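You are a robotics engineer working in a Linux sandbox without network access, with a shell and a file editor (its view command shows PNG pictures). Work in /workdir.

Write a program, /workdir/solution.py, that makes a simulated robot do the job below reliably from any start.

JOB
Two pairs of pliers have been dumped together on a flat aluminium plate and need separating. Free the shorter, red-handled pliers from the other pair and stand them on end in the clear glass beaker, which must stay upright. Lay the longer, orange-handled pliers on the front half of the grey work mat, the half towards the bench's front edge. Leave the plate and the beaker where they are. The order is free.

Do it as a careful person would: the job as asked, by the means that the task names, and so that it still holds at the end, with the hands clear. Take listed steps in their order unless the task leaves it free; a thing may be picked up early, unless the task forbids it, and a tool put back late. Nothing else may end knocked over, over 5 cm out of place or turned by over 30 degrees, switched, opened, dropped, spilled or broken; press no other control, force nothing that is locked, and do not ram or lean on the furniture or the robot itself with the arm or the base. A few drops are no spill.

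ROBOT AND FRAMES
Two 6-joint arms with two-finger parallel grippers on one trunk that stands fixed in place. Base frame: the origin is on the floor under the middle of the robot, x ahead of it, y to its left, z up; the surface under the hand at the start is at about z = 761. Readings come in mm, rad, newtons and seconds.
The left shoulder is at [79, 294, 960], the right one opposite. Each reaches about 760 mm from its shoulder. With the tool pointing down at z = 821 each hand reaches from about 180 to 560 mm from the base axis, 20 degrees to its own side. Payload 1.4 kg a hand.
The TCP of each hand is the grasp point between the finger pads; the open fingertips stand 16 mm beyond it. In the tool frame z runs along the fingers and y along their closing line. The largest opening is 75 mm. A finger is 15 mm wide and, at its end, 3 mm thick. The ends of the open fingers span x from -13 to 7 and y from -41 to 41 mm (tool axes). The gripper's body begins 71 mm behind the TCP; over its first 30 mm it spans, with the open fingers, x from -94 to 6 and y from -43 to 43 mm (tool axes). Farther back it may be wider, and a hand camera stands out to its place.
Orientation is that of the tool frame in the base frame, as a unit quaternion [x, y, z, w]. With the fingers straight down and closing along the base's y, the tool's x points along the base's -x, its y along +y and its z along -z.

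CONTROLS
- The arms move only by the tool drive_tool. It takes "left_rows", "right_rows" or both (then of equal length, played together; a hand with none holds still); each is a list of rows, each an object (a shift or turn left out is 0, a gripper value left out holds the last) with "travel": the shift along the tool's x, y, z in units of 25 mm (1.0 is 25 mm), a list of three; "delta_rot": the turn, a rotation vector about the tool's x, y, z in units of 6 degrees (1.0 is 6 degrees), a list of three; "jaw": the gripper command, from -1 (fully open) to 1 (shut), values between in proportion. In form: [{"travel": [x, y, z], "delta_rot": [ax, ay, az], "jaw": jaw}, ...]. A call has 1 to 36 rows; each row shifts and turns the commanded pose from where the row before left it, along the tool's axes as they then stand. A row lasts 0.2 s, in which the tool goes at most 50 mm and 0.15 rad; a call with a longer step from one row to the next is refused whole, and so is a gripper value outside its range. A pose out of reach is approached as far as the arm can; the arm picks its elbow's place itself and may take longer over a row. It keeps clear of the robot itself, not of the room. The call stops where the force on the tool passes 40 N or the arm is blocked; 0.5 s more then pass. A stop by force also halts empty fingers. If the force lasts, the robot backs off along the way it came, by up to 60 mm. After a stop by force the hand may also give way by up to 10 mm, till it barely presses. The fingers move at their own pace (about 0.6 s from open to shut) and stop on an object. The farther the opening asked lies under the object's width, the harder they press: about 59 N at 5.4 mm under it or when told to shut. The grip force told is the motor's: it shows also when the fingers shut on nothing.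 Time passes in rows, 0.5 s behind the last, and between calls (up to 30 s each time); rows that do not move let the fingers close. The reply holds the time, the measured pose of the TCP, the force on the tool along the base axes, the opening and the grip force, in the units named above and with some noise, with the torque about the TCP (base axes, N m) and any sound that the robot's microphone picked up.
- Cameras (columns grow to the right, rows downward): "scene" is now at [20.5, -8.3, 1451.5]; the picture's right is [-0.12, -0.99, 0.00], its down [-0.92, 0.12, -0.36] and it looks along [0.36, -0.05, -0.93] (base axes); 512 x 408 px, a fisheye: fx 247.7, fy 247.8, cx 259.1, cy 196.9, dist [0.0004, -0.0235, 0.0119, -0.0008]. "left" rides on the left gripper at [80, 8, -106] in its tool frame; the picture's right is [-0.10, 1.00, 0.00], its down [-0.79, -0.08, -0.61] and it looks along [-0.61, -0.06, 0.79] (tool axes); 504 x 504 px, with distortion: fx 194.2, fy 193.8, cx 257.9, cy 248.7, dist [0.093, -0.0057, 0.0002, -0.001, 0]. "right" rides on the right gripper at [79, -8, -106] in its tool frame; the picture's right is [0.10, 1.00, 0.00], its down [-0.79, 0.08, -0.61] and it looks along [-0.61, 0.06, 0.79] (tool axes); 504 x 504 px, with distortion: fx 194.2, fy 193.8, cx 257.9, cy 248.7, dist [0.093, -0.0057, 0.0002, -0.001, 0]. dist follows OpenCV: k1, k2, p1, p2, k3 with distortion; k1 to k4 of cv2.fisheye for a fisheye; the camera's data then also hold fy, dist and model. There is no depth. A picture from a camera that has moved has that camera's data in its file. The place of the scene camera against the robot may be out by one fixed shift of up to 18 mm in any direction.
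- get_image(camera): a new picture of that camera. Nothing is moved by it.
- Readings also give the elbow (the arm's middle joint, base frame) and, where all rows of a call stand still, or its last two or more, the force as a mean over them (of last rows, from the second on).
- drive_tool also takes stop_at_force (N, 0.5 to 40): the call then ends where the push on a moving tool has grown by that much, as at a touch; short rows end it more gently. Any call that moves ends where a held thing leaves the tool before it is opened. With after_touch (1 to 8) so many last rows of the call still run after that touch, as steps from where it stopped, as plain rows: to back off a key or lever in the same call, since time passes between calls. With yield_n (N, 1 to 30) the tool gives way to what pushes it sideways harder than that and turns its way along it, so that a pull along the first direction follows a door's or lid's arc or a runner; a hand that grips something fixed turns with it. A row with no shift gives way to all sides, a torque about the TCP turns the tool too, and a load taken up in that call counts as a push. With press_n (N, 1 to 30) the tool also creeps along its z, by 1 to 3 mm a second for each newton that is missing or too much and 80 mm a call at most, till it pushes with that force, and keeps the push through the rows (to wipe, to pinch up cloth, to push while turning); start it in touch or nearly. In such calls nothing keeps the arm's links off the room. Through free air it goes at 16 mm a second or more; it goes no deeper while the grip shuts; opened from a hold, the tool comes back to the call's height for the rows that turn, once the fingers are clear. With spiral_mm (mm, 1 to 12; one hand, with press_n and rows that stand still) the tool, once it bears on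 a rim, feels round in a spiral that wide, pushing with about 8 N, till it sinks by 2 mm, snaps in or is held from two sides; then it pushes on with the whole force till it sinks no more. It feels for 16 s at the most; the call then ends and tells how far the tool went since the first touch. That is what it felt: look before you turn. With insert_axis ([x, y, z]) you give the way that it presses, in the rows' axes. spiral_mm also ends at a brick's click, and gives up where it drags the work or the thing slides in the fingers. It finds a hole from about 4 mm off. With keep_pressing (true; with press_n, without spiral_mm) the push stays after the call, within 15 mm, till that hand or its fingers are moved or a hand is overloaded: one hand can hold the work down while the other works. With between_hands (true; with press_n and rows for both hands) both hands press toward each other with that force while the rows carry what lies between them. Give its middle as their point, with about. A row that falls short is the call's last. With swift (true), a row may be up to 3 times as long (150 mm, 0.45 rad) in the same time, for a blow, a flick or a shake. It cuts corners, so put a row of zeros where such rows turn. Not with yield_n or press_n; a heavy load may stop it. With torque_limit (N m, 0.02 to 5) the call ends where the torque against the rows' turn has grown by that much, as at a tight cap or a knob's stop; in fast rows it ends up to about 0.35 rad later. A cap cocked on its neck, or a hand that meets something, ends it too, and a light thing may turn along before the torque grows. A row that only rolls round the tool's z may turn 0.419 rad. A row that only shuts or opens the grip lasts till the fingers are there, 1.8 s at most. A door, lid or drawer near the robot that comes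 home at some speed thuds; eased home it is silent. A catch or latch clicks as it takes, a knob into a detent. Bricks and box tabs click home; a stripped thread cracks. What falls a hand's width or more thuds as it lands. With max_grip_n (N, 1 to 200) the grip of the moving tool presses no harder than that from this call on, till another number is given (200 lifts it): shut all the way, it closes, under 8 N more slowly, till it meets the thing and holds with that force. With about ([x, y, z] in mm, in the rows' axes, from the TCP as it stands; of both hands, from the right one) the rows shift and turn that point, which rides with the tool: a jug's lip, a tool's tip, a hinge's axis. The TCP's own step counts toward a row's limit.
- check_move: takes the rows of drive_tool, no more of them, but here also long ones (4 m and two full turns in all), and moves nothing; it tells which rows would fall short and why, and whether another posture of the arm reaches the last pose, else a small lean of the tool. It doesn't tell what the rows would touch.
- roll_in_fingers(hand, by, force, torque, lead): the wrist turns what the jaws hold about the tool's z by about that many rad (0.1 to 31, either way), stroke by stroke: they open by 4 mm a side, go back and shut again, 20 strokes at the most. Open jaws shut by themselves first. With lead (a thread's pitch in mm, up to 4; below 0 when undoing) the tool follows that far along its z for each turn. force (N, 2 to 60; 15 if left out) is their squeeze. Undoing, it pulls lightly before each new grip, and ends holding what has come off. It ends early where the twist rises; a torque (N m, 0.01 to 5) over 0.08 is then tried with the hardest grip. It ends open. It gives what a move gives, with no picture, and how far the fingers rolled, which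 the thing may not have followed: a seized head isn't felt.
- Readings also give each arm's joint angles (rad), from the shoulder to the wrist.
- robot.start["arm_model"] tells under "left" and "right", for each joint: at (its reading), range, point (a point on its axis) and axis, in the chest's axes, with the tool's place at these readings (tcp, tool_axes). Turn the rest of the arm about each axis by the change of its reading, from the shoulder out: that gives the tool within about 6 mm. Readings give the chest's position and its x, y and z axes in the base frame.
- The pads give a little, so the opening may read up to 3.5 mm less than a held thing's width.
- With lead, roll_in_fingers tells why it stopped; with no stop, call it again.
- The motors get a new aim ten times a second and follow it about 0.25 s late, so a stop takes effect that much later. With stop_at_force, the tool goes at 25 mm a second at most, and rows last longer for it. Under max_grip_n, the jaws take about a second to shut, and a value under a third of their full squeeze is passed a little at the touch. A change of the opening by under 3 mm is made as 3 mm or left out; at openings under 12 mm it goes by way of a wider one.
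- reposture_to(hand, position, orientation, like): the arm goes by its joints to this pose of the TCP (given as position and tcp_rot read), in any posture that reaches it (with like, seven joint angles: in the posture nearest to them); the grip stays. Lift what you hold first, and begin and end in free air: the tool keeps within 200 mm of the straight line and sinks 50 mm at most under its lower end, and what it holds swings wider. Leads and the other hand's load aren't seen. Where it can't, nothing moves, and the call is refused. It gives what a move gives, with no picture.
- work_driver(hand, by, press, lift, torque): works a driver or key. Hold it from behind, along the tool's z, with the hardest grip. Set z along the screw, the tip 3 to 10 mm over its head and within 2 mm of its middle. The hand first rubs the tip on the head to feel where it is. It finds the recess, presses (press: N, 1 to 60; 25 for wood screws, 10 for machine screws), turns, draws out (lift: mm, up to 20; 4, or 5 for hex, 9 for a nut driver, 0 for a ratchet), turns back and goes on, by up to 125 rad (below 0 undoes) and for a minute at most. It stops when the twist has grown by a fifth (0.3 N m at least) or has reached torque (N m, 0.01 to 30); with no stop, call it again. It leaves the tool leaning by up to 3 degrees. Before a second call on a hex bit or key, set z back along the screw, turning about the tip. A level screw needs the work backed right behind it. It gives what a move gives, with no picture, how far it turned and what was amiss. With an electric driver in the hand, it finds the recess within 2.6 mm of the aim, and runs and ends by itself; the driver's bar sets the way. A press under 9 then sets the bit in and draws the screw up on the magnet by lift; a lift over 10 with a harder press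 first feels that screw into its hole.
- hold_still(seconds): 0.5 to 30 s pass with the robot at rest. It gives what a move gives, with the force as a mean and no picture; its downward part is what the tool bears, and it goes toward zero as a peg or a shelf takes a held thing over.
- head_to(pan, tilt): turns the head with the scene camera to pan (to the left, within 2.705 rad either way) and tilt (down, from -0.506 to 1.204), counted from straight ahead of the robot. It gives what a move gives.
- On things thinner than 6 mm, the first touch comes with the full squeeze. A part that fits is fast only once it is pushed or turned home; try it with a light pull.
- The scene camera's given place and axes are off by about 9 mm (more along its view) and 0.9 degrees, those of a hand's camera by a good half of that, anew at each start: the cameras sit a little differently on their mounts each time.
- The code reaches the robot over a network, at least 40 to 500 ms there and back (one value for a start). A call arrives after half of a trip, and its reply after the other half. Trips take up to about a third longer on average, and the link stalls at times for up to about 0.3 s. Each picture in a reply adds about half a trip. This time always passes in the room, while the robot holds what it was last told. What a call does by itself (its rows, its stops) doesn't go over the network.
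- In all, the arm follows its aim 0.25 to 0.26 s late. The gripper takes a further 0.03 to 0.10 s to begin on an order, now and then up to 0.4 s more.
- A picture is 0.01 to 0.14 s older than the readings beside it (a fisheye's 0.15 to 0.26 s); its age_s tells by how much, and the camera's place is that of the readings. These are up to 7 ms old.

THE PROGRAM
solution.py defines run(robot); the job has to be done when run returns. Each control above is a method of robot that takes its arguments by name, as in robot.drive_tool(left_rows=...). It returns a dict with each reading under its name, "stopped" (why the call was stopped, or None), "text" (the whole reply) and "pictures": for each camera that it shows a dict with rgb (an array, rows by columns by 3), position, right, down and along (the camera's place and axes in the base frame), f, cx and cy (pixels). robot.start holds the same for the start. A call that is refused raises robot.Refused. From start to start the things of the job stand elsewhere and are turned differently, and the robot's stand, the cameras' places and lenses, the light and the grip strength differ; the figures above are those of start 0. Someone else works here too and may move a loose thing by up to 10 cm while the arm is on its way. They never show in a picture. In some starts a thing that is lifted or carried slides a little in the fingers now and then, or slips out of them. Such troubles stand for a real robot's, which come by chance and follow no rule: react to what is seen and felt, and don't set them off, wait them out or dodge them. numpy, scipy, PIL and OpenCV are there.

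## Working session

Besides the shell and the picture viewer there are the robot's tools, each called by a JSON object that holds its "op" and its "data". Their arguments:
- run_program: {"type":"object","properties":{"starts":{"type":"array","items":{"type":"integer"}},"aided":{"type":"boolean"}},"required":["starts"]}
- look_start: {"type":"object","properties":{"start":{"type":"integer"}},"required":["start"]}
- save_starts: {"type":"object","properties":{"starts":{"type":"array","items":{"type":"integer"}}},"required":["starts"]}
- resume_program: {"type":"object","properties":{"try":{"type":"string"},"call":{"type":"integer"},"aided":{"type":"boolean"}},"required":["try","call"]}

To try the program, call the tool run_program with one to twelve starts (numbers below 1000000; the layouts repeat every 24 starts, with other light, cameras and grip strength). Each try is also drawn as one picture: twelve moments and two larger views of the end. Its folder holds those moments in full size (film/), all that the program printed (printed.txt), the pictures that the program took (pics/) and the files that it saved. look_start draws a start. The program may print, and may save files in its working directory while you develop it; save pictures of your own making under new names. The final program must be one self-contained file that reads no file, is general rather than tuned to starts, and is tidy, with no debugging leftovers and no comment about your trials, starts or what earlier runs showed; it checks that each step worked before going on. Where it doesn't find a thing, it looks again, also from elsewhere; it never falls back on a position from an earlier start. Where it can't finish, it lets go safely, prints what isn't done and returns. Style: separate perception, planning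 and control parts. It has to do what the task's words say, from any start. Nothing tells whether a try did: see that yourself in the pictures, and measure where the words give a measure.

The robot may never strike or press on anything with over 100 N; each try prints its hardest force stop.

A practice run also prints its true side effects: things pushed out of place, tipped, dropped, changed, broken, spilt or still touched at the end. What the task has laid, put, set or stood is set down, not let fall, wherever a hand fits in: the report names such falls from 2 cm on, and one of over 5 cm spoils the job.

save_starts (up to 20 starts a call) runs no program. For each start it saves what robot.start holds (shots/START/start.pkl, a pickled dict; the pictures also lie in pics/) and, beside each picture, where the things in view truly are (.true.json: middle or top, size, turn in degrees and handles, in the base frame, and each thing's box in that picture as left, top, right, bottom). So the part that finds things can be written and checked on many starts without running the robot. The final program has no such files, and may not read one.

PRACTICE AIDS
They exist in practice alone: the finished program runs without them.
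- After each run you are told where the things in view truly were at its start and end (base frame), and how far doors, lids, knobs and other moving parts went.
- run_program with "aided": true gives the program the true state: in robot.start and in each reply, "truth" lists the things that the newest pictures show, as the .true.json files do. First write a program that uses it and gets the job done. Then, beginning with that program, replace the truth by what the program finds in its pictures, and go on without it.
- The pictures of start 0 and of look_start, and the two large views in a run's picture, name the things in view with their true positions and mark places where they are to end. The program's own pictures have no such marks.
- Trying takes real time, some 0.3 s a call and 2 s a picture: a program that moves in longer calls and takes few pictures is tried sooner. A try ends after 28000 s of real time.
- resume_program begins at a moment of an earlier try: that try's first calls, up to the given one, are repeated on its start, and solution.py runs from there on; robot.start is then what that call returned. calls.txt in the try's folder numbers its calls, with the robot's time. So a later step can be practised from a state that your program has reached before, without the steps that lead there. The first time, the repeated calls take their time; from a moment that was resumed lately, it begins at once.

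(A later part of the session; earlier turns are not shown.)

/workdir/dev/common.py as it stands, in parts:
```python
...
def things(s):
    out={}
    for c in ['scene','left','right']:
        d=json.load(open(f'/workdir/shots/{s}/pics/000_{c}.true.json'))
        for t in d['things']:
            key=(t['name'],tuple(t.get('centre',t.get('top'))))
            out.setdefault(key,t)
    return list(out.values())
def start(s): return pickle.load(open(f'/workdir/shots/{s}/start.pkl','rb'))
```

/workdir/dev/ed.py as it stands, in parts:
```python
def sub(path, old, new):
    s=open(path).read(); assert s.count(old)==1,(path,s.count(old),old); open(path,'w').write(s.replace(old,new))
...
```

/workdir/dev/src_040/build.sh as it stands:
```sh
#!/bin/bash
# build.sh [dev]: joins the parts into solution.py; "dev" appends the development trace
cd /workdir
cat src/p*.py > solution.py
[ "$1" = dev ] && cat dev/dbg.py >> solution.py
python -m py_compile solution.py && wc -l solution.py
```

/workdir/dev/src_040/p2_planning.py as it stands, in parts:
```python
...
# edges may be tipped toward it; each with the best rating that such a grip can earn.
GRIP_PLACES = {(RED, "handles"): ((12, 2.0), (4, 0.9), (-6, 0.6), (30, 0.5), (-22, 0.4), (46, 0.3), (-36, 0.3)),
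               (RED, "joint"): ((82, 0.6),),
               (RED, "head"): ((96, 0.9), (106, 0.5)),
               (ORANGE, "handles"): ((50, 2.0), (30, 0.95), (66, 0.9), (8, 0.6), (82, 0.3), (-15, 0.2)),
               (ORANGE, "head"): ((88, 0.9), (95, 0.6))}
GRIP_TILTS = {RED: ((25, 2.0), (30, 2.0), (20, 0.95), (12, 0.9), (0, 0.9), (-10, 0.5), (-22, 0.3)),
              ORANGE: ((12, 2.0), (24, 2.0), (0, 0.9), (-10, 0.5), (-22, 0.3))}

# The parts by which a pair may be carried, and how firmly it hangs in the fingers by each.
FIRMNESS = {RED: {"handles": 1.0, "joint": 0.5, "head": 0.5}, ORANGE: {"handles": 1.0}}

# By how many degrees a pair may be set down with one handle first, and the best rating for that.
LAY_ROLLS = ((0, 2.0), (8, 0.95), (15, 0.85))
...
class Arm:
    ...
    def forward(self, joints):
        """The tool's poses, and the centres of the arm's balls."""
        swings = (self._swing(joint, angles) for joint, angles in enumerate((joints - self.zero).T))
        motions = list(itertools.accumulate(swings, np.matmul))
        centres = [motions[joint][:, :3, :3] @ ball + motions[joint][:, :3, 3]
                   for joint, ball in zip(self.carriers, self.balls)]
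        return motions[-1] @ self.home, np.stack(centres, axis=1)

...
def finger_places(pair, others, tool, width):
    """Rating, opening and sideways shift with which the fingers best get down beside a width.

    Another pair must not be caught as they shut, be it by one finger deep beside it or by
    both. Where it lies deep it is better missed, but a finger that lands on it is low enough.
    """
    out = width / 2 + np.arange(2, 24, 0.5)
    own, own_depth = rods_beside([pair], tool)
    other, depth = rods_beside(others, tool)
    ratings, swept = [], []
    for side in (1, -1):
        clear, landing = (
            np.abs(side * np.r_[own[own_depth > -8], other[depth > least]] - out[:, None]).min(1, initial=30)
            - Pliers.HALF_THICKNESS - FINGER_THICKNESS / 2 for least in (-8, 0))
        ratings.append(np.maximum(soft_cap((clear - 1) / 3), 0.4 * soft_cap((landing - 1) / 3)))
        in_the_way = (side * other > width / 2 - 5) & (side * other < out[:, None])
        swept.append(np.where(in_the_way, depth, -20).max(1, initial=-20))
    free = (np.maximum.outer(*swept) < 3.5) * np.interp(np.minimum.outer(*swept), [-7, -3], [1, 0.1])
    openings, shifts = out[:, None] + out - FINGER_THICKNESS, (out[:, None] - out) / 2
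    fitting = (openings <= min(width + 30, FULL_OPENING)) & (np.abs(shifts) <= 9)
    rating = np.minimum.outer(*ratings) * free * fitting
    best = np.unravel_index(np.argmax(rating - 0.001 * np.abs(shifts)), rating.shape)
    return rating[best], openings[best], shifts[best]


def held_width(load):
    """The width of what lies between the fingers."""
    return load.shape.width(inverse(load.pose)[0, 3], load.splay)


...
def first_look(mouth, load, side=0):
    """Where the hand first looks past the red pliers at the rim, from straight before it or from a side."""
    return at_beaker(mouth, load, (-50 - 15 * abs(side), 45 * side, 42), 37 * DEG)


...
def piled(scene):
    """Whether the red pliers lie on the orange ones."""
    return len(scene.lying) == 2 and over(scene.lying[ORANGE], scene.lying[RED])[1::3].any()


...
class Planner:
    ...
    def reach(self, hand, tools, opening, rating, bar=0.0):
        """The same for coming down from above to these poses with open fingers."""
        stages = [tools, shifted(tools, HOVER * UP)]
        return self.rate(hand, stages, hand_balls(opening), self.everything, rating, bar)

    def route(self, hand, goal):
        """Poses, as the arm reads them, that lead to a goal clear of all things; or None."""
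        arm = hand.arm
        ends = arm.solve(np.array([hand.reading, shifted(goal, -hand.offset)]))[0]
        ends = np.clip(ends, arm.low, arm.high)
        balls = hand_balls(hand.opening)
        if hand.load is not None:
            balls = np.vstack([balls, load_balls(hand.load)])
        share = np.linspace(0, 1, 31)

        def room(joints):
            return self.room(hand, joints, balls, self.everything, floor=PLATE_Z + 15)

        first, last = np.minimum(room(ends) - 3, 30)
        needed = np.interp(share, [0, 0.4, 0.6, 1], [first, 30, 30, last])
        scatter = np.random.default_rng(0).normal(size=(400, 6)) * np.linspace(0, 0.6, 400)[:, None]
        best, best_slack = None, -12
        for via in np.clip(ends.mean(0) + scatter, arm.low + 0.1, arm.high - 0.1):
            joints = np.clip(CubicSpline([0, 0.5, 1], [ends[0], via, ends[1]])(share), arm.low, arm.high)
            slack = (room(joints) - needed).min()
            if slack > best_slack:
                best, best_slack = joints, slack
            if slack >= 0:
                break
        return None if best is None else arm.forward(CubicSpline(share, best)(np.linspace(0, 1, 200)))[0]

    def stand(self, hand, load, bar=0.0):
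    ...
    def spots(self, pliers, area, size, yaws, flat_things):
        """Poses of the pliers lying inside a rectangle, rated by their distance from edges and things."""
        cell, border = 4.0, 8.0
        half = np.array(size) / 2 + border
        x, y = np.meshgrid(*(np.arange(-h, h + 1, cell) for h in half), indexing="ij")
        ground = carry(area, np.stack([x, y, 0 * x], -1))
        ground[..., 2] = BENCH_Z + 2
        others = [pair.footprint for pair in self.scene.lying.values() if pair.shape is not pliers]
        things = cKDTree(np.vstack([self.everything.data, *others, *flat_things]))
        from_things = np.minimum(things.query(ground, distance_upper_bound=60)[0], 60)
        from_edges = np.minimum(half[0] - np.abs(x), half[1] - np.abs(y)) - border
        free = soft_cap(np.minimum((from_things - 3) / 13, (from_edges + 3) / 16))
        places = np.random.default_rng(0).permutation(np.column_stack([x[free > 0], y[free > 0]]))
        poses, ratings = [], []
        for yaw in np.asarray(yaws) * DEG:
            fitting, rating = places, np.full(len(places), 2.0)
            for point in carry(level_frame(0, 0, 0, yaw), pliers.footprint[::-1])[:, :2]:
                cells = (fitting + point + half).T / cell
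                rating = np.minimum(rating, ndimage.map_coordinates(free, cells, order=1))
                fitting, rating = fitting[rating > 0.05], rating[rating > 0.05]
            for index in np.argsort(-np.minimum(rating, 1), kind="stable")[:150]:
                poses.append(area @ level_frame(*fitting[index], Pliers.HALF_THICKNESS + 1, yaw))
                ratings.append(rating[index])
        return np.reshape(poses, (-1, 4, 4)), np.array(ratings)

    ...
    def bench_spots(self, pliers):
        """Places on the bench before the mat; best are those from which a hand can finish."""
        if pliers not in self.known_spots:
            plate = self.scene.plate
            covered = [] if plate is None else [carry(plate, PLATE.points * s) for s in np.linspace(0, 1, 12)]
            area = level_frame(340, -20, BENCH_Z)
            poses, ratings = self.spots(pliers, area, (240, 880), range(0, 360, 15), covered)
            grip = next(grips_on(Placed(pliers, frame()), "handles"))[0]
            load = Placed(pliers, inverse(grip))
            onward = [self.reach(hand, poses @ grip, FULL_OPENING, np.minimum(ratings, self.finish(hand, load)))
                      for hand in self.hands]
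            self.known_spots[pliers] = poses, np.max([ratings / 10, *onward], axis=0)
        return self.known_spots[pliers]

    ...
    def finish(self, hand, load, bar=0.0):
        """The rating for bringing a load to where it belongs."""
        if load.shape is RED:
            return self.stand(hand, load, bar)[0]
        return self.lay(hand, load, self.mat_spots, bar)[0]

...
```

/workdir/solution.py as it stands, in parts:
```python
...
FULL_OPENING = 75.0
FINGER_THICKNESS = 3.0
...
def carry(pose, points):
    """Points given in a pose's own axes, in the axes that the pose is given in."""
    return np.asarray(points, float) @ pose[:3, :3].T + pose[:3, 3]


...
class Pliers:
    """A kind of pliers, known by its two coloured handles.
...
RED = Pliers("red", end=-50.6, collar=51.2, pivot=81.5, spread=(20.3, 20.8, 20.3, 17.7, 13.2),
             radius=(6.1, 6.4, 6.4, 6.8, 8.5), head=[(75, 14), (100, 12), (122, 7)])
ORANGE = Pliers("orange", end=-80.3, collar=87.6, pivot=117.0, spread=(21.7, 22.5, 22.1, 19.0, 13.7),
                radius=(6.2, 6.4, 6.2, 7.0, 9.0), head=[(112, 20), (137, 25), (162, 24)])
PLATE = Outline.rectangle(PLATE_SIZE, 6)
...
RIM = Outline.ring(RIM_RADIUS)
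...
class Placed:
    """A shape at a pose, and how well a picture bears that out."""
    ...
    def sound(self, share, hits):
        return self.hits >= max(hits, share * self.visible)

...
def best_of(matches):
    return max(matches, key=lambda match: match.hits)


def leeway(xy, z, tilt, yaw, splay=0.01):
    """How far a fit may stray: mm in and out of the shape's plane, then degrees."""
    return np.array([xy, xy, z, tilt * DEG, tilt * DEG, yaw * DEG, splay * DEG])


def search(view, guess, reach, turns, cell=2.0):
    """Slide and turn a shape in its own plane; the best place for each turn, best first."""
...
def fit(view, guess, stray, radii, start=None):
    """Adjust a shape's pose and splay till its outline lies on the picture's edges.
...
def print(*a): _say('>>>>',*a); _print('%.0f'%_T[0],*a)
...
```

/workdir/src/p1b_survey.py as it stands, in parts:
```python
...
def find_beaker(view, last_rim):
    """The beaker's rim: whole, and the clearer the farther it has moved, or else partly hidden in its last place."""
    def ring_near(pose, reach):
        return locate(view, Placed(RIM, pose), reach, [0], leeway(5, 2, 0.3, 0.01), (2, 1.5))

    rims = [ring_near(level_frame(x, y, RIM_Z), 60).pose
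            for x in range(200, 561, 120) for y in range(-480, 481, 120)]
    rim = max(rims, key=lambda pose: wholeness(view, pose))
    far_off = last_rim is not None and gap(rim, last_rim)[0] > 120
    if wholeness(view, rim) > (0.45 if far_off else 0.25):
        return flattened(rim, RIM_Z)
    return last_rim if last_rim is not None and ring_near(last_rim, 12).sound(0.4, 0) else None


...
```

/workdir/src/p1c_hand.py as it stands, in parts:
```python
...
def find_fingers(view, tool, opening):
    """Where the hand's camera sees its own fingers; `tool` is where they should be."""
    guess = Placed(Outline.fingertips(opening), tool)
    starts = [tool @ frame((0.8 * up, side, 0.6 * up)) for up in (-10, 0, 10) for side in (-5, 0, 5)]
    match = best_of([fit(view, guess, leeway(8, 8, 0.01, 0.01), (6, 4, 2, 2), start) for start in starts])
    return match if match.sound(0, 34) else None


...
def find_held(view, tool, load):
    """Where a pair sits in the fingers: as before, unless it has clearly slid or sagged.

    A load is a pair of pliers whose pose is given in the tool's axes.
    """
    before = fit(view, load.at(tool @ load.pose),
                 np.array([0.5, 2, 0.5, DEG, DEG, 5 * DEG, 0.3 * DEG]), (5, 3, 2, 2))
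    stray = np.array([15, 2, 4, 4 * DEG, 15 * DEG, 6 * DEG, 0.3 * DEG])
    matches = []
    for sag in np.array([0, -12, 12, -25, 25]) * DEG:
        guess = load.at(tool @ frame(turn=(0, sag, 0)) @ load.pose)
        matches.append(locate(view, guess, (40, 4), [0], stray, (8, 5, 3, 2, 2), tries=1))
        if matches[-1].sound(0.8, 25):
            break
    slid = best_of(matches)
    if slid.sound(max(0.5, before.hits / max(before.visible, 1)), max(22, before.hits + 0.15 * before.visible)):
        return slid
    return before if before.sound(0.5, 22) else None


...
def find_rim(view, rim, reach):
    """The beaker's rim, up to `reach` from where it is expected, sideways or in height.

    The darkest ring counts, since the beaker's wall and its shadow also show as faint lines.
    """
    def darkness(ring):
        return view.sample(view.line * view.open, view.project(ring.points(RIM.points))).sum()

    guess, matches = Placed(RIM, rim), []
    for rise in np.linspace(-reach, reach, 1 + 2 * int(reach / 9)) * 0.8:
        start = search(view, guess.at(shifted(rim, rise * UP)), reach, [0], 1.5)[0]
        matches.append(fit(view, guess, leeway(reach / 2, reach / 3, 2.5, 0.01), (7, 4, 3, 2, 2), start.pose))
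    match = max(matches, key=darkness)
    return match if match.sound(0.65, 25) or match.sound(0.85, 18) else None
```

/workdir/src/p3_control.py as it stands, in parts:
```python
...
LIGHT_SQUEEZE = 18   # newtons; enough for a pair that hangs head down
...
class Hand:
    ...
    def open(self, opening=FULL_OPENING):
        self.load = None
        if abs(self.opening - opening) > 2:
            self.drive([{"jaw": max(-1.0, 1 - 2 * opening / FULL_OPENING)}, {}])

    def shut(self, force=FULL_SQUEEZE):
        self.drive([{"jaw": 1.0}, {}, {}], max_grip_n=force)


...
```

```bash
cd /workdir && cat src/p3_control.py
```

```text
# ============================================================================
# Control
# ============================================================================

FULL_SQUEEZE = 200   # lifts the gripper's limit
LIGHT_SQUEEZE = 18   # newtons; enough for a pair that hangs head down


class Setback(Exception):
    """A step did not work out; the job goes on from a new look at the bench."""


class Slip(Setback):
    """The load has left the fingers, which says nothing against the way that was chosen."""


class Hand:
    """One arm with its gripper and camera.

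    `reading` is the tool's pose as the motors tell it, `aim` the pose that the
    arm was last told, and `pose` where the fingers are in the world.
    """

    # How far the aim may lie beyond a goal; this bounds the push on whatever is in the way.
    LEAD = (np.array([-14, -14, -13]), np.array([14, 14, 35]))
    LEAD_ANGLE = 4 * DEG

    def __init__(self, robot, side):
        self.robot, self.side = robot, side
        self.arm = Arm(robot.start, side)
        self.note(robot.start)
        self.aim, self.aim_in_doubt = self.reading, False
        self.mount = inverse(self.reading) @ View(robot.start["pictures"][side]).pose
        self.offset = self.usual_offset = np.zeros(3)
        self.twist = np.eye(4)
        self.adrift = True  # from a long move till the next tie to the world
        self.finger_shifts = []
        self.load, self.load_seen = None, False
        self.trail = []

    def note(self, reply):
        turn = Rotation.from_quat(reply[f"{self.side}_tcp_rot"]).as_matrix()
        self.reading = frame(reply[f"{self.side}_position"], turn)
        self.opening = reply[f"{self.side}_gripper_width"]
        self.joints = reply[f"{self.side}_joint angles"]
        self.support = reply[f"{self.side}_wrist_force"][2]

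    @property
    def pose(self):
        return shifted(self.reading, self.offset) @ self.twist

    @property
    def lowest(self):
        """The height of the load's lowest point."""
        return carry(self.pose, self.load.footprint)[:, 2].min()

    def tie(self, view, seen, known):
        """Tie the hand and its picture to the world by a thing whose pose is known, if it is seen."""
        if seen is None:
            return False
        correction = known @ inverse(seen.pose)
        pose = correction @ self.pose
        view.pose = correction @ view.pose
        self.offset = pose[:3, 3] - self.reading[:3, 3]
        self.twist = frame(turn=turn_between(self.reading, pose))
        self.adrift = False
        return True

    def look(self):
        """A picture in the world's axes, with the gripper left out."""
        view = View(self.robot.get_image(camera=self.side)["pictures"][self.side])
        self.reading = view.pose @ inverse(self.mount)
        if self.load is None and self.opening > FULL_OPENING - 2 and len(self.finger_shifts) < 5:
            match = find_fingers(view, self.reading, self.opening)
            if match:
                self.finger_shifts.append(carry(inverse(self.reading), match.pose[:3, 3]))
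        shift = np.median(self.finger_shifts, axis=0) if self.finger_shifts else np.zeros(3)
        view.pose = self.pose @ frame(-shift) @ self.mount
        hide_gripper(view, self.pose, self.opening)
        return view

    def drive(self, rows, **options):
        reply = self.robot.drive_tool(**{f"{self.side}_rows": rows}, **options)
        self.note(reply)
        fell_short = "out of reach" in reply["text"]
        if reply["stopped"] or fell_short:
            self.aim = self.reading
            self.aim_in_doubt |= fell_short
        self.check_load()
        if reply["stopped"] or fell_short:
            raise Setback(f"the {self.side} arm was stopped: {reply['stopped'] or 'out of reach'}")

    def follow(self, aims):
        """Take the tool through poses as the arm reads them, one a row."""
        aims = self.arm.within_limits(aims)
        for first in range(0, len(aims), 36):
            rows = []
            for aim in aims[first:first + 36]:
                rows.append({"travel": (carry(inverse(self.aim), aim[:3, 3]) / 25).tolist(),
                             "delta_rot": (turn_between(self.aim, aim) / (6 * DEG)).tolist()})
                self.aim = aim
            self.drive(rows)

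    def renew_aim(self):
        """Tell the arm its aim outright after it has fallen short; this needs free air."""
        if self.aim_in_doubt:
            self.aim_in_doubt = False
            self.note(self.robot.reposture_to(
                hand=self.side, position=self.aim[:3, 3].tolist(), like=list(self.joints),
                orientation=Rotation.from_matrix(self.aim[:3, :3]).as_quat().tolist()))

    def check_load(self):
        if self.load is not None and self.opening < 6:
            name, self.load = self.load.shape.cue, None
            raise Slip(f"the {name} pliers have slipped out of the fingers")

    def sweep(self, path):
        """Go along a dense path, starting and ending gently."""
        lengths = [max(distance / 30, angle / 0.1) for distance, angle in map(gap, path, path[1:])]
        along = np.r_[0, np.cumsum(lengths)]
        shares = np.linspace(0, 1, int(along[-1] * 1.3) + 3)[1:]
        shares = (shares + shares ** 2 * (3 - 2 * shares)) / 2
        aims, last = [], self.aim
        for index in np.minimum(np.searchsorted(along, shares * along[-1]), len(path) - 1):
            aims += list(line_between(last, path[index], 45, 0.14))
            last = path[index]
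        self.twist, self.adrift, self.trail = np.eye(4), True, []
        self.follow(aims)

    def move(self, goal, tolerance=1.5, step=12.0):
        """Go straight to a pose in the world and make up for the soft joints; tells what is left."""
        wanted = shifted(goal @ inverse(self.twist), -self.offset)
        self.trail.append(self.pose)
        for _ in range(5):
            distance, angle = gap(self.reading, wanted)
            if max(distance, angle / (0.7 * DEG)) < tolerance:
                break
            lead = np.clip(self.aim[:3, 3] - self.reading[:3, 3], *self.LEAD)
            turn = turn_between(self.reading, self.aim)
            turn = unit(turn) * min(np.linalg.norm(turn), self.LEAD_ANGLE)
            self.follow(line_between(self.aim, shifted(wanted @ frame(turn=turn), lead), step, 0.06))
        return gap(self.reading, wanted)[0]

    def retrace(self):
        """Go back the way that the hand has come since its last long move."""
        for pose in self.trail[::-1]:
            self.move(pose, 8)
        self.trail = []

    def touch_down(self, reach):
        """Sink in small steps till the load or the fingers are borne from below; tells if they are."""
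        self.trail.append(self.pose)
        start = self.reading[2, 3]
        free_lag = min(start - self.aim[2, 3] + 18, 6)  # joint friction holds the arm up at first
        for _ in range(int(reach / 4) + 15):
            before = self.reading[2, 3]
            if start - before >= reach:
                break
            self.follow([shifted(self.aim, -4 * UP)])
            lag = self.reading[2, 3] - self.aim[2, 3]
            if before - self.reading[2, 3] > 2.5:
                free_lag = lag
            if lag > free_lag + 9 or self.support > 20:
                self.follow([shifted(self.aim, 6 * UP)])
                return True
        return False

    def open(self, opening=FULL_OPENING):
        self.load = None
        if abs(self.opening - opening) > 2:
            self.drive([{"jaw": max(-1.0, 1 - 2 * opening / FULL_OPENING)}, {}])

    def shut(self, force=FULL_SQUEEZE):
        self.drive([{"jaw": 1.0}, {}, {}], max_grip_n=force)


class Job:
    """The job's steps; each checks its outcome and raises a Setback if that is amiss."""

    HEAD_POSES = ((0.0, 1.05), (-0.3, 1.15), (0.3, 0.95))
    ATTEMPTS = 25  # for each pair

    def __init__(self, robot):
        self.robot = robot
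        self.hands = [Hand(robot, "left"), Hand(robot, "right")]
        self.scene = self.planner = self.last_rim = None
        self.source = None            # the hand's pose when it last took up a pair
        self.attempt = None           # the step that is under way
        self.misses = []              # the steps that have failed
        self.squeezes = 0             # tries since the last pick to shut a pair that lies open
        self.orange_set_down = True   # false from its lift till it is laid down

    @property
    def holder(self):
        return next((hand for hand in self.hands if hand.load), None)

    # -- Looking ---------------------------------------------------------------

    def survey(self):
        """Take the arms out of the way and look at the bench, from elsewhere if need be."""
        for hand in self.hands:
            hand.retrace()
            if hand.load is not None:
                hand.shut()
            self.park(hand)
            hand.renew_aim()
            hand.offset = hand.usual_offset
        held = [hand.load.shape for hand in self.hands if hand.load]
        for pan, tilt in self.HEAD_POSES:
            self.robot.head_to(pan=pan, tilt=tilt)
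            view = View(self.robot.get_image(camera="scene")["pictures"]["scene"])
            scene = read_scene(view, self.scene and self.scene.mat, self.last_rim)
            if scene is None:
                continue
            self.scene, self.planner = scene, Planner(scene, self.hands, self.misses)
            self.last_rim = self.last_rim if scene.rim is None else scene.rim
            found = [*scene.lying, *held] + [RED] * scene.red_stands
            if scene.rim is not None and RED in found and ORANGE in found:
                return
        if self.scene is None:
            raise Setback("the mat is not to be seen")

    def look(self, hand):
        """A picture of the hand's camera; it also tells anew how a load sits in the fingers."""
        view = hand.look()
        if hand.load is not None:
            held = find_held(view, hand.pose, hand.load)
            hand.load_seen = held is not None
            if hand.load_seen:
                hand.load = held.at(inverse(hand.pose) @ held.pose)
            hide_pliers(view, hand.load.at(hand.pose @ hand.load.pose))
        return view

    def watch(self, hand, planned):
        """The same for a load whose way has been planned, which holds only while it sits much as then."""
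        view = self.look(hand)
        distance, angle = gap(inverse(hand.load.pose), inverse(planned.pose))
        if distance > 15 or angle > 12 * DEG:
            raise Setback("the pliers have shifted in the fingers")
        return view

    def tie_to_plate(self, hand, view):
        """Only a plate that is close by fills enough of the picture to go by it alone."""
        plate = self.scene.plate
        close = plate is not None and gap(hand.pose, plate)[0] < 210
        return close and hand.tie(view, find_plate(view, plate, hand.adrift), plate)

    def tie_to_ground(self, hand, view):
        spot = level_frame(*hand.pose[:2, 3], MAT_Z)
        return hand.tie(view, find_ground(view, self.scene, spot, hand.adrift), spot)

    def tie_to_rim(self, hand, view, reach):
        return hand.tie(view, find_rim(view, self.scene.rim, reach), self.scene.rim)

    def sight(self, hand, pair, first):
        """A lying pair as the hand's camera sees it, for the first time or once more."""
        view = self.look(hand)
        if not self.tie_to_plate(hand, view):
            self.tie_to_ground(hand, view)
        height = resting_height(pair, self.scene)
        if height is None:
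            seen = find_near(view, pair, 40 if first else 15, 10 if first else 5)
        else:
            seen = find_near(view, pair.at(flattened(pair.pose, height)), 40 if first else 15, 1)
        if seen is None or (not first and gap(seen.pose, pair.pose)[0] > 15):
            raise Setback(f"the {pair.shape.cue} pliers are not where they were")
        self.scene.lying[pair.shape] = seen
        if first and piled(self.scene):
            hide_pliers(view, seen)
            under = self.scene.lying[ORANGE]
            self.scene.lying[ORANGE] = find_near(view, under, 8, 1) or under
        return seen

    # -- Moving ----------------------------------------------------------------

    def travel(self, hand, goal):
        path = self.planner.route(hand, goal)
        if path is None:
            raise Setback(f"the {hand.side} arm has no free way")
        hand.sweep(path)

    def park(self, hand):
        goal = shifted(park_pose(hand.side), hand.offset)
        if gap(hand.pose, goal)[0] < 50:
            return
        if self.planner is None:
            hand.sweep(line_between(hand.reading, goal, 5, 0.02))
        else:
            self.travel(hand, goal)

    # -- Steps -----------------------------------------------------------------

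    def hover(self, pair, choose):
        """Bring a hand over a pair and settle on a grip, by choose(hands, pair), from what it sees."""
        hands, arrived = self.hands, False
        for _ in range(3):
            grip = choose(hands, pair)
            if grip is None:
                raise Setback(f"no hand has a useful grip on the {pair.shape.cue} pliers")
            self.attempt = grip.attempt
            hand, above = grip.hand, shifted(pair.pose @ grip.pose, HOVER * UP)
            distance, angle = gap(hand.pose, above)
            if arrived and distance < 60 and angle < 35 * DEG:
                return pair, grip
            hand.open()
            self.travel(hand, above)
            pair = self.sight(hand, pair, first=True)
            for other in self.hands:
                if other is hand or not other.finger_shifts:
                    other.offset = other.usual_offset = hand.offset
            hands, arrived = [hand], True
        return pair, grip

    def enclose(self, pair, grip):
        """Shut the fingers on a lying pair; returns the pair in the tool's axes."""
        hand = grip.hand
        by_touch = not over_pile(self.scene, pair.pose @ grip.pose)
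        hand.open(grip.opening)
        for height, tolerance in ((42, 2.5), (19, 1.5), (8 if by_touch else 4, 1.5)):
            hand.move(shifted(pair.pose @ grip.pose, height * UP), tolerance)
            pair = self.sight(hand, pair, first=False)
        goal = pair.pose @ grip.pose
        hand.move(shifted(goal, 4 * by_touch * UP))
        if by_touch:
            hand.touch_down(10)
        if hand.pose[2, 3] - goal[2, 3] > (7 if by_touch else 5):
            raise Setback(f"the fingers do not get round the {pair.shape.cue} pliers")
        load = centred(pair.at(inverse(hand.pose) @ pair.pose))
        hand.shut()
        return load

    def close_up(self, pair):
        """Squeeze a pair that lies open, so that the fingers fit round more of it."""
        self.squeezes += 1
        pair, grip = self.hover(pair, self.planner.squeeze)
        self.enclose(pair, grip)
        grip.hand.open(grip.opening)

    def pick(self, pair):
        """Take up a lying pair with a grip that suits what follows."""
        self.squeezes = 0
        under = self.scene.lying[ORANGE] if piled(self.scene) else None
        pair, grip = self.hover(pair, self.planner.choose)
        hand, load = grip.hand, self.enclose(pair, grip)
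        self.source, widest = hand.pose, held_width(load) + 3.5
        for _ in range(6 if under else 0):  # a finger that has caught the lower pair too rides off it
            if hand.opening > widest:
                hand.follow([shifted(hand.aim, 3 * UP)])
        if not widest - 10 < hand.opening <= widest:
            hand.move(self.source, 3)
            hand.open(grip.opening)
            raise Setback(f"the fingers did not shut on the {pair.shape.cue} pliers alone")
        hand.load, hand.trail = load, []
        self.orange_set_down &= pair.shape is not ORANGE
        hand.follow(line_between(hand.aim, shifted(hand.aim, 42 * UP), 6, 1))
        hand.follow(line_between(hand.aim, shifted(hand.aim, (HOVER - 20) * UP), 15, 1))
        view = self.look(hand)
        if under and shows_behind(view, hand.pose, centred(under.at(inverse(self.source) @ under.pose))):
            self.put_back(hand)
            raise Setback("the orange pliers came along")
        self.tie_to_ground(hand, view)

    def put_back(self, hand):
        """Set the load down where it was taken from."""
        above = shifted(self.source, HOVER * UP)
        if gap(hand.pose, above)[0] > 60:
            self.travel(hand, above)
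            self.tie_to_ground(hand, self.look(hand))
        hand.move(shifted(self.source, 15 * UP), 3)
        hand.touch_down(30)
        hand.open()
        hand.move(above, 10)
        hand.trail = []

    def stand(self, hand):
        """Stand the red pliers head down in the beaker."""
        load = hand.load
        _, mouth = self.planner.stand(hand, load)
        self.attempt = Attempt("stand", hand.side, mouth)

        def look():
            view = self.watch(hand, load)
            if not hand.load_seen:
                raise Setback("the pliers are not to be seen in the fingers")
            return view

        def find_beaker_from(viewpoint, tolerance, reach):
            """Tells by how far the hand was off."""
            offset = hand.offset
            for side in (0, 1, -1):
                hand.move(viewpoint(mouth, hand.load, side), tolerance)
                if self.tie_to_rim(hand, look(), reach):
                    return np.linalg.norm(hand.offset - offset)
            raise Setback("the beaker is not where it was")

        def bring_tip_to(height, tolerance):
            if hand.move(at_beaker(mouth, hand.load, height * UP), tolerance) > 10:
                raise Setback("the pliers do not go into the beaker")

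        self.travel(hand, shifted(first_look(mouth, load), 25 * UP - 15 * mouth[:3, 0]))
        find_beaker_from(first_look, 6, 40)
        if not any(find_beaker_from(last_look, 4, 18) < 13 for _ in range(3)):
            raise Setback("the beaker's place is in doubt")
        bring_tip_to(20, 3)
        bring_tip_to(-18, 3)
        self.tie_to_rim(hand, look(), 9)
        bring_tip_to(-45, 2.5)
        look()
        hand.shut(LIGHT_SQUEEZE)  # a pair that twists out of a hard grip would be flung against the glass
        try:
            bring_tip_to(-72, 2.5)
            borne = hand.touch_down(32)
            look()
            if not borne or hand.lowest > RIM_Z - BEAKER_DEPTH + 20:
                raise Setback("the pliers do not rest on the beaker's bottom")
        except Setback:
            if hand.opening > held_width(load) / 2:  # else they have slipped in, as the next look must confirm
                raise
        hand.open()
        self.scene.red_stands = True
        self.planner = Planner(self.scene, self.hands, self.misses)
        hand.trail = []
        hand.move(hand.pose @ frame((0, 0, -65)), 12)
        hand.move(shifted(hand.pose, 50 * UP), 12)
        hand.trail = []

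    def lay(self, hand, spots):
        """Lay the held pliers flat on the best of these resting places."""
        load = hand.load
        _, spot = self.planner.lay(hand, load, spots)
        self.attempt = Attempt("lay", hand.side, spot)

        def look():
            self.tie_to_ground(hand, self.watch(hand, load))

        self.travel(hand, shifted(staged(spot @ inverse(load.pose)), 25 * UP))
        look()
        hand.move(staged(spot @ inverse(hand.load.pose)), 4)
        look()
        if hand.move(shifted(spot, SKIM * UP) @ inverse(hand.load.pose), 2.5) > 6:
            raise Setback("the hand is held up on its way")
        look()
        hand.move(shifted(spot, 14 * UP) @ inverse(hand.load.pose), 2)
        if not hand.touch_down(36):
            raise Setback("the pliers do not reach the surface")
        self.tie_to_ground(hand, self.look(hand))
        if hand.lowest > spot[2, 3] + 15:
            raise Setback("the pliers are held up above the surface")
        tool = hand.pose
        self.orange_set_down |= hand.load.shape is ORANGE
        hand.open(hand.opening + 12)
        hand.move(shifted(tool, SKIM * UP), 5)
        hand.move(staged(tool), 10)
        hand.trail = []

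    def put_aside(self, hand):
        """Lay the load on the bench, or else back where it was."""
        if self.planner.put_aside(hand, hand.load) > 0:
            self.lay(hand, self.planner.bench_spots(hand.load.shape))
        else:
            self.put_back(hand)

    # -- The whole job ---------------------------------------------------------

    def undone(self):
        """The pairs that are not yet where they belong."""
        scene, holder = self.scene, self.holder
        done = [RED] if scene and scene.red_stands else []
        if scene and ORANGE in scene.lying and on_front_half(scene.lying[ORANGE], scene.mat):
            done.append(ORANGE)
        return [pliers for pliers in (RED, ORANGE)
                if pliers not in done or (holder and holder.load.shape is pliers)]

    def advance(self, pliers):
        """Bring a pair to its place, or at least to where it can be gripped better."""
        if pliers is RED and self.scene.rim is None:
            raise Setback("the beaker is not to be seen")
        if self.holder is None:
            pair = self.scene.lying.get(pliers)
            if pair is None:
                raise Setback(f"the {pliers.cue} pliers are not to be seen")
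            hemmed_in = piled(self.scene) or astride(pair, self.scene)
            if pair.splay > WIDE_SPLAY and self.squeezes < 2 and not hemmed_in:
                return self.close_up(pair)
            self.pick(pair)
        elif pliers is RED and not self.holder.load_seen:
            return self.put_aside(self.holder)
        hand = self.holder
        if self.planner.finish(hand, hand.load) < 0.05:
            self.put_aside(hand)
        elif pliers is RED:
            self.stand(hand)
        else:
            self.lay(hand, self.planner.mat_spots)

    def next_pair(self, attempts):
        """The pair to work on: the one in hand, else one that is worth a try and not lain on.

        Orange pliers that have fallen onto their place are taken up and laid down properly.
        """
        if self.holder:
            return self.holder.load.shape
        wanted = self.undone() + ([] if self.orange_set_down else [ORANGE])
        return next((pliers for pliers in wanted
                     if attempts[pliers] < self.ATTEMPTS and (pliers is RED or not piled(self.scene))), None)

    def work(self):
        """Look, do the next step, and look again, till nothing is left that is worth a try."""
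        attempts = {RED: 0, ORANGE: 0}
        for _ in range(3 * self.ATTEMPTS):
            self.attempt = None
            with self.guarded():
                self.survey()
                pliers = self.next_pair(attempts)
                if pliers is None:
                    return
                attempts[pliers] += 1
                if attempts[pliers] <= self.ATTEMPTS:
                    self.advance(pliers)
                else:
                    self.put_back(self.holder)

    def let_go(self):
        """Set down straight below whatever could not even be put back."""
        hand = self.holder
        with self.guarded():
            if hand and hand.touch_down(hand.lowest - BENCH_Z + 30):
                hand.open()
                hand.retrace()

    @contextmanager
    def guarded(self):
        """Note a setback, so that the same step is not tried in the same way again."""
        try:
            yield
        except (Setback, self.robot.Refused) as setback:
            print(f"Setback: {setback}.")
            if self.attempt and not isinstance(setback, Slip):
                self.misses.append(self.attempt)


def run(robot):
    job = Job(robot)
    job.work()
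    job.let_go()
    wanted = {RED: "the red pliers do not stand in the beaker",
              ORANGE: "the orange pliers do not lie on the mat's front half"}
    for pliers in job.undone():
        print(f"Not done: {wanted[pliers]}.")
```

```bash
cd /workdir && awk 'length>105 {print FILENAME": "FNR": "length}' src/p*.py; python -m pyflakes --version 2>&1 | head -1; cat dev/dbg.py; cat dev/key.sh; ls runs | tail -15
```

```text
src/p1b_survey.py: 71: 117
src/p1c_hand.py: 7: 106
src/p1c_hand.py: 39: 112
src/p1c_hand.py: 88: 110
src/p2_planning.py: 13: 112
src/p2_planning.py: 166: 109
src/p2_planning.py: 206: 108
src/p2_planning.py: 386: 106
src/p2_planning.py: 420: 110
src/p2_planning.py: 425: 112
src/p3_control.py: 235: 106
src/p3_control.py: 409: 106
src/p3_control.py: 417: 111
src/p3_control.py: 505: 109
python3.13: No module named pyflakes


# ---- development trace (not part of the final file) ----
import pickle as _pk, traceback as _tb
np.set_printoptions(precision=1, suppress=True, linewidth=220)
_LOG=[]; _T=[0.0]; _LAST=[None]
def _ypr(T): return Rotation.from_matrix(T[:3,:3]).as_euler('ZYX',degrees=True)
_F=open('trace.txt','w'); _print=print
def _say(*a): _print('%5.1f'%_T[0],*a,file=_F,flush=True)
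def print(*a): _say('>>>>',*a); _print('%.0f'%_T[0],*a)
def _pl(m): return m and dict(cue=m.shape.cue,pose=m.pose,splay=m.splay,hits=m.hits,visible=m.visible)
def _rec(kind,view,**k): _LOG.append(dict(kind=kind,pic=view._pic,n=view._n,pose=view.pose.copy(),**k))
_vi=View.__init__; _N=[0]
def _vinit(s,p): _vi(s,p); s._pic=p; _N[0]+=1; s._n=_N[0]
View.__init__=_vinit
def _wrap(name,fn):
    o=globals()[name]
    def w(*a,**k):
        r=o(*a,**k); fn(r,*a,**k); return r
    globals()[name]=w
def _wrapm(cls,name,after=None,before=None):
    o=getattr(cls,name)
    def w(*a,**k):
        b=before(*a,**k) if before else None
        r=o(*a,**k)
        if after: after(r,b,*a,**k)
        return r
    setattr(cls,name,w)
_wrap('best_of',lambda r,*a:_LAST.__setitem__(0,r))
def _q(m): l=m or _LAST[0]; return ('' if m else 'FAILED ')+'%d/%d'%(l.hits,l.visible)
def _held(m,view,tool,load):
    l=m or _LAST[0]; d=inverse(load.pose)@inverse(tool)@l.pose; _rec('held',view,m=_pl(l),tool=tool,load=_pl(load))
    _say('  #%d held'%view._n,_q(m),'change',d[:3,3],_ypr(d),'grip at',(inverse(l.pose)@tool)[:3,3],'splay %.1f'%(l.splay/DEG))
_wrap('find_held',_held)
_wrap('shows_behind',lambda r,v,*a:_say('  #%d behind'%v._n,r,_q(_LAST[0])))
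def _rim(m,view,rim,reach,*a):
    if not m: return _say('  #%d rim FAILED'%view._n)
    l=m; _rec('rim',view,m=_pl(l),rim=rim,reach=reach); _say('  #%d rim'%view._n,_q(m),l.pose[:3,3]-rim[:3,3],_ypr(inverse(rim)@l.pose))
_wrap('find_rim',_rim)
_wrap('find_plate',lambda m,v,p,*a:(_rec('plate',v,m=_pl(m or _LAST[0]),plate=p),m or _say('  #%d plate'%v._n,_q(m))))
_wrap('find_ground',lambda m,v,sc,pv,*a:(_rec('ground',v,pts=carry((m or _LAST[0]).pose,(m or _LAST[0]).shape.points)),_say('  #%d ground'%v._n,_q(m))))
def _near(m,v,pair,reach,*a):
    l=m or _LAST[0]; _rec('near',v,m=_pl(l),pair=_pl(pair),reach=reach); _say('  #%d near'%v._n,_q(m),l.pose[:3,3],_ypr(l.pose),'splay %.1f'%(l.splay/DEG))
_wrap('find_near',_near)
_wrap('standing_hits',lambda m,v,rim:m>20 and _say('  standing',m))
def _scene(sc,view,*a,**k):
    _rec('scene',view,scene=sc and dict(mat=sc.mat,plate=sc.plate,rim=sc.rim,stands=sc.red_stands,lying=[_pl(v) for v in sc.lying.values()]))
    if sc is None: return _say('scene None')
    _say('#%d SCENE plate'%view._n,None if sc.plate is None else sc.plate[:2,3],'rim',None if sc.rim is None else sc.rim[:2,3],'stands',sc.red_stands,{k.cue:np.r_[v.pose[:3,3],_ypr(v.pose)[0],v.splay/DEG,v.hits].round().astype(int).tolist() for k,v in sc.lying.items()})
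_wrap('read_scene',_scene)
_wrapm(Hand,'look',lambda v,b,h:_rec('look',v,tool=h.pose,reading=h.reading,aim=h.aim,opening=h.opening,side=h.side,shifts=list(h.finger_shifts),load=_pl(h.load)))
_wrapm(Hand,'tie',lambda r,b,h,v,*a:r and (_rec('tie',v,offset=h.offset,twist=h.twist),_say('  #%d tie'%v._n,'d',h.pose[:3,3]-b[:3,3],'offset',h.offset,'twist',np.degrees(turn_between(np.eye(4),h.twist)))),lambda h,*a:h.pose)
_wrapm(Hand,'move',lambda r,b,h,g,*a,**k:_say('  move to',g[:3,3],'left',h.pose[:3,3]-g[:3,3],'%.1fdeg'%np.degrees(gap(h.pose,g)[1]),'lag',h.reading[:3,3]-h.aim[:3,3]))
_wrapm(Hand,'sweep',lambda r,b,h,*a,**k:_say('  sweep',h.side,h.reading[:3,3],'lag',h.reading[:3,3]-h.aim[:3,3],'%.1fdeg'%np.degrees(gap(h.aim,h.reading)[1])))
_wrapm(Hand,'touch_down',lambda r,b,h,*a:_say('  touch',r,'F',h.support,*(('lowest z',h.lowest.round(1),'ypr',_ypr(h.pose@h.load.pose)) if h.load else ('tips z',carry(h.pose,FINGER_END)[:,2].min().round(1))),'lag',h.reading[:3,3]-h.aim[:3,3]))
_wrapm(Hand,'shut',lambda r,b,h,*a:_say('  shut' if h.load is None else '  squeeze',h.opening,'fingers',len(h.finger_shifts),h.finger_shifts and np.median(h.finger_shifts,0)))
_wrapm(Planner,'best_grip',lambda r,b,p,hs,pl,*a:_say('PICK',pl.shape.cue,[getattr(x,'__name__',x) for x in a],r and ('%.2f'%r.rating,r.hand.side,round(carry(r.pose,FINGER_END)[:,0].mean()),int(np.sign(r.pose[0,0])),round(np.degrees(np.arcsin(r.pose[2,0]))),float(round(r.pose[1,3],1)),round(r.opening))))
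_wrapm(Job,'stand',before=lambda j,h,*a:(lambda r:_say('STAND %.2f'%r[0],round(yaw_of(r[1])/DEG),'dip %.0f'%(upright_dip(h.load)/DEG)))(j.planner.stand(h,h.load)))
def _lay(j,h,spots,*a):
    r,s=j.planner.lay(h,h.load,spots); _say('LAY %.2f'%r,s is not None and (carry(s,(41,0,0)),_ypr(s).round()))
_wrapm(Job,'lay',before=_lay)
class _Spy:
    def __init__(s,r): s._r=r
    def __getattr__(s,n):
        a=getattr(s._r,n)
        if n in('start','Refused'): return a
        def f(**k):
            r=a(**k); _T[0]=r.get('time',_T[0]); t=r.get('text','')
            if r.get('stopped') or 'short' in t or 'sound' in t.lower() or 'heard' in t.lower(): _say('  !!',n,r.get('stopped'),'|',[l[:200] for l in t.split('\n') if 'short' in l or 'sound' in l.lower() or 'heard' in l.lower()][:3])
            if 'truth' in r and n=='get_image': _LOG.append(dict(kind='truth',n=_N[0]+1,truth=r['truth']))
            return r
        return f
_run=run
if 'FEW' in globals(): Job.ATTEMPTS=FEW
def run(robot):
    if 'left' not in robot.start.get('pictures',{}):
        robot.start.update({k:v for k,v in robot.hold_still(seconds=.5).items() if k!='pictures'})
        robot.start['pictures']={s:robot.get_image(camera=s)['pictures'][s] for s in('left','right')}
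    try: _run(_Spy(robot))
    except Exception: print(_tb.format_exc())
    finally: _print('T %.0f'%_T[0]); _pk.dump(dict(start=robot.start,log=_LOG),open('trace.pkl','wb'))
#!/bin/bash
for d in /workdir/runs/$1*; do echo "== $(basename $d)"; grep -E "PICK|STAND|LAY|touch|shut|>>>>|!!|FAILED|SCENE${2:+|$2}" $d/trace.txt | sed -E 's/ +/ /g; s/fingers [0-9].*//' | cut -c1-190; done
040_start90
040_start91
040_start92
040_start93
041_start89
042_start89
043_start89
044_start44
044_start59
044_start74
044_start86
044_start88
044_start89
044_start91
044_start93
```

```bash
cd /workdir && cp -r src dev/src_044 && python - <<'EOF'
exec(open('dev/ed.py').read())
sub('src/p1b_survey.py','''    """The beaker's rim: whole, and the clearer the farther it has moved, or else partly hidden in its last place."""
''','''    """The beaker's rim: a whole ring anywhere, or else a partly hidden one in its last place.

    A ring far from the last place has to show more clearly.
    """
''')
sub('src/p1c_hand.py','''    match = best_of([fit(view, guess, leeway(8, 8, 0.01, 0.01), (6, 4, 2, 2), start) for start in starts])
''','''    stray = leeway(8, 8, 0.01, 0.01)
    match = best_of([fit(view, guess, stray, (6, 4, 2, 2), start) for start in starts])
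''')
sub('src/p1c_hand.py','''    if slid.sound(max(0.5, before.hits / max(before.visible, 1)), max(22, before.hits + 0.15 * before.visible)):
        return slid
''','''    share, hits = before.hits / max(before.visible, 1), before.hits + 0.15 * before.visible
    if slid.sound(max(0.5, share), max(22, hits)):
        return slid
''')
sub('src/p1c_hand.py','''    guess, matches = Placed(RIM, rim), []
''','''    guess, stray, matches = Placed(RIM, rim), leeway(reach / 2, reach / 3, 2.5, 0.01), []
''')
sub('src/p1c_hand.py','''fit(view, guess, leeway(reach / 2, reach / 3, 2.5, 0.01), (7, 4, 3, 2, 2), start.pose)''','''fit(view, guess, stray, (7, 4, 3, 2, 2), start.pose)''')
sub('src/p2_planning.py','''GRIP_PLACES = {(RED, "handles"): ((12, 2.0), (4, 0.9), (-6, 0.6), (30, 0.5), (-22, 0.4), (46, 0.3), (-36, 0.3)),
               (RED, "joint"): ((82, 0.6),),
               (RED, "head"): ((96, 0.9), (106, 0.5)),
               (ORANGE, "handles"): ((50, 2.0), (30, 0.95), (66, 0.9), (8, 0.6), (82, 0.3), (-15, 0.2)),
               (ORANGE, "head"): ((88, 0.9), (95, 0.6))}
GRIP_TILTS = {RED: ((25, 2.0), (30, 2.0), (20, 0.95), (12, 0.9), (0, 0.9), (-10, 0.5), (-22, 0.3)),
              ORANGE: ((12, 2.0), (24, 2.0), (0, 0.9), (-10, 0.5), (-22, 0.3))}
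''','''GRIP_PLACES = {
    (RED, "handles"): ((12, 2.0), (4, 0.9), (-6, 0.6), (30, 0.5), (-22, 0.4), (46, 0.3), (-36, 0.3)),
    (RED, "joint"): ((82, 0.6),),
    (RED, "head"): ((96, 0.9), (106, 0.5)),
    (ORANGE, "handles"): ((50, 2.0), (30, 0.95), (66, 0.9), (8, 0.6), (82, 0.3), (-15, 0.2)),
    (ORANGE, "head"): ((88, 0.9), (95, 0.6)),
}
GRIP_TILTS = {
    RED: ((25, 2.0), (30, 2.0), (20, 0.95), (12, 0.9), (0, 0.9), (-10, 0.5), (-22, 0.3)),
    ORANGE: ((12, 2.0), (24, 2.0), (0, 0.9), (-10, 0.5), (-22, 0.3)),
}
''')
sub('src/p2_planning.py','''        clear, landing = (
            np.abs(side * np.r_[own[own_depth > -8], other[depth > least]] - out[:, None]).min(1, initial=30)
            - Pliers.HALF_THICKNESS - FINGER_THICKNESS / 2 for least in (-8, 0))
''','''        met = (side * np.r_[own[own_depth > -8], other[depth > least]] for least in (-8, 0))
        clear, landing = (np.abs(rods - out[:, None]).min(1, initial=30)
                          - Pliers.HALF_THICKNESS - FINGER_THICKNESS / 2 for rods in met)
''')
sub('src/p2_planning.py','''    """Where the hand first looks past the red pliers at the rim, from straight before it or from a side."""''','''    """Where the hand first looks past the red pliers at the rim, straight on or from a side."""''')
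sub('src/p2_planning.py','''        return None if best is None else arm.forward(CubicSpline(share, best)(np.linspace(0, 1, 200)))[0]
''' ,'''        if best is None:
            return None
        return arm.forward(CubicSpline(share, best)(np.linspace(0, 1, 200)))[0]
''')
sub('src/p2_planning.py','''        """Poses of the pliers lying inside a rectangle, rated by their distance from edges and things."""''','''        """Poses of the pliers inside a rectangle, rated by their distance from edges and things."""''')
sub('src/p2_planning.py','''            covered = [] if plate is None else [carry(plate, PLATE.points * s) for s in np.linspace(0, 1, 12)]
''','''            scales = () if plate is None else np.linspace(0, 1, 12)
            covered = [carry(plate, PLATE.points * scale) for scale in scales]
''')
sub('src/p2_planning.py','''            onward = [self.reach(hand, poses @ grip, FULL_OPENING, np.minimum(ratings, self.finish(hand, load)))
                      for hand in self.hands]
''','''            onward = [self.reach(hand, poses @ grip, FULL_OPENING,
                                 np.minimum(ratings, self.finish(hand, load))) for hand in self.hands]
''')
sub('src/p3_control.py','''        """The same for a load whose way has been planned, which holds only while it sits much as then."""''','''        """The same, but the load must still sit much as it did when its way was planned."""''')
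sub('src/p3_control.py','''        hand.shut(LIGHT_SQUEEZE)  # a pair that twists out of a hard grip would be flung against the glass
''','''        hand.shut(LIGHT_SQUEEZE)  # twisting out of a hard grip, they would be flung against the glass
''')
sub('src/p3_control.py','''            if hand.opening > held_width(load) / 2:  # else they have slipped in, as the next look must confirm
                raise
''','''            slipped_in = hand.opening <= held_width(load) / 2  # the next survey has to confirm it
            if not slipped_in:
                raise
''')
sub('src/p3_control.py','''        return next((pliers for pliers in wanted
                     if attempts[pliers] < self.ATTEMPTS and (pliers is RED or not piled(self.scene))), None)
''','''        free = [pliers for pliers in wanted if pliers is RED or not piled(self.scene)]
        return next((pliers for pliers in free if attempts[pliers] < self.ATTEMPTS), None)
''')
EOF
src/build.sh && awk 'length>105 {print FILENAME": "FNR": "length}' solution.py
python - <<'EOF'
import ast,re
src=open('/workdir/solution.py').read()
t=ast.parse(src)
names=set()
for n in ast.walk(t):
    if isinstance(n,(ast.FunctionDef,ast.ClassDef)): names.add(n.name)
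    if isinstance(n,ast.Name) and isinstance(n.ctx,ast.Store): names.add(n.id)
    if isinstance(n,ast.Attribute) and isinstance(n.ctx,ast.Store): names.add(n.attr)
    if isinstance(n,(ast.Import,ast.ImportFrom)):
        for a in n.names: names.add(a.asname or a.name)
for nm in sorted(names):
    if len(re.findall(r'\b'+re.escape(nm)+r'\b',src))<2: print('unused?',nm)
print([ (i+1,l) for i,l in enumerate(src.split('\n')) if re.search(r'open\(["\']|pickle|truth|print\(|trial|run \d|start \d',l)])
EOF
grep -n "# ===" -B3 solution.py | head -60; tail -c 200 solution.py | od -c | tail -3
```

```text
1801 solution.py
unused? run
[(360, '    def footprint(self):'), (395, '    def footprint(self):'), (1789, '            print(f"Setback: {setback}.")'), (1801, '        print(f"Not done: {wanted[pliers]}.")')]
17-from scipy.spatial import cKDTree
18-from scipy.spatial.transform import Rotation
19-
20:# ============================================================================
21-# Geometry
22:# ============================================================================
--
101-    return poses
102-
103-
104:# ============================================================================
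105-# Perception
106:# ============================================================================
--
749-    return match if match.sound(0.65, 25) or match.sound(0.85, 18) else None
750-
751-
752:# ============================================================================
753-# Planning
754:# ============================================================================
--
1249-        return max(grips, key=worth)
1250-
1251-
1252:# ============================================================================
1253-# Control
1254:# ============================================================================
0000260   n   e   :       {   w   a   n   t   e   d   [   p   l   i   e
0000300   r   s   ]   }   .   "   )  \n
0000310
```

```bash
cd /workdir
cp solution.py dev/solution_final_1.py
```

```text
(no output)
```

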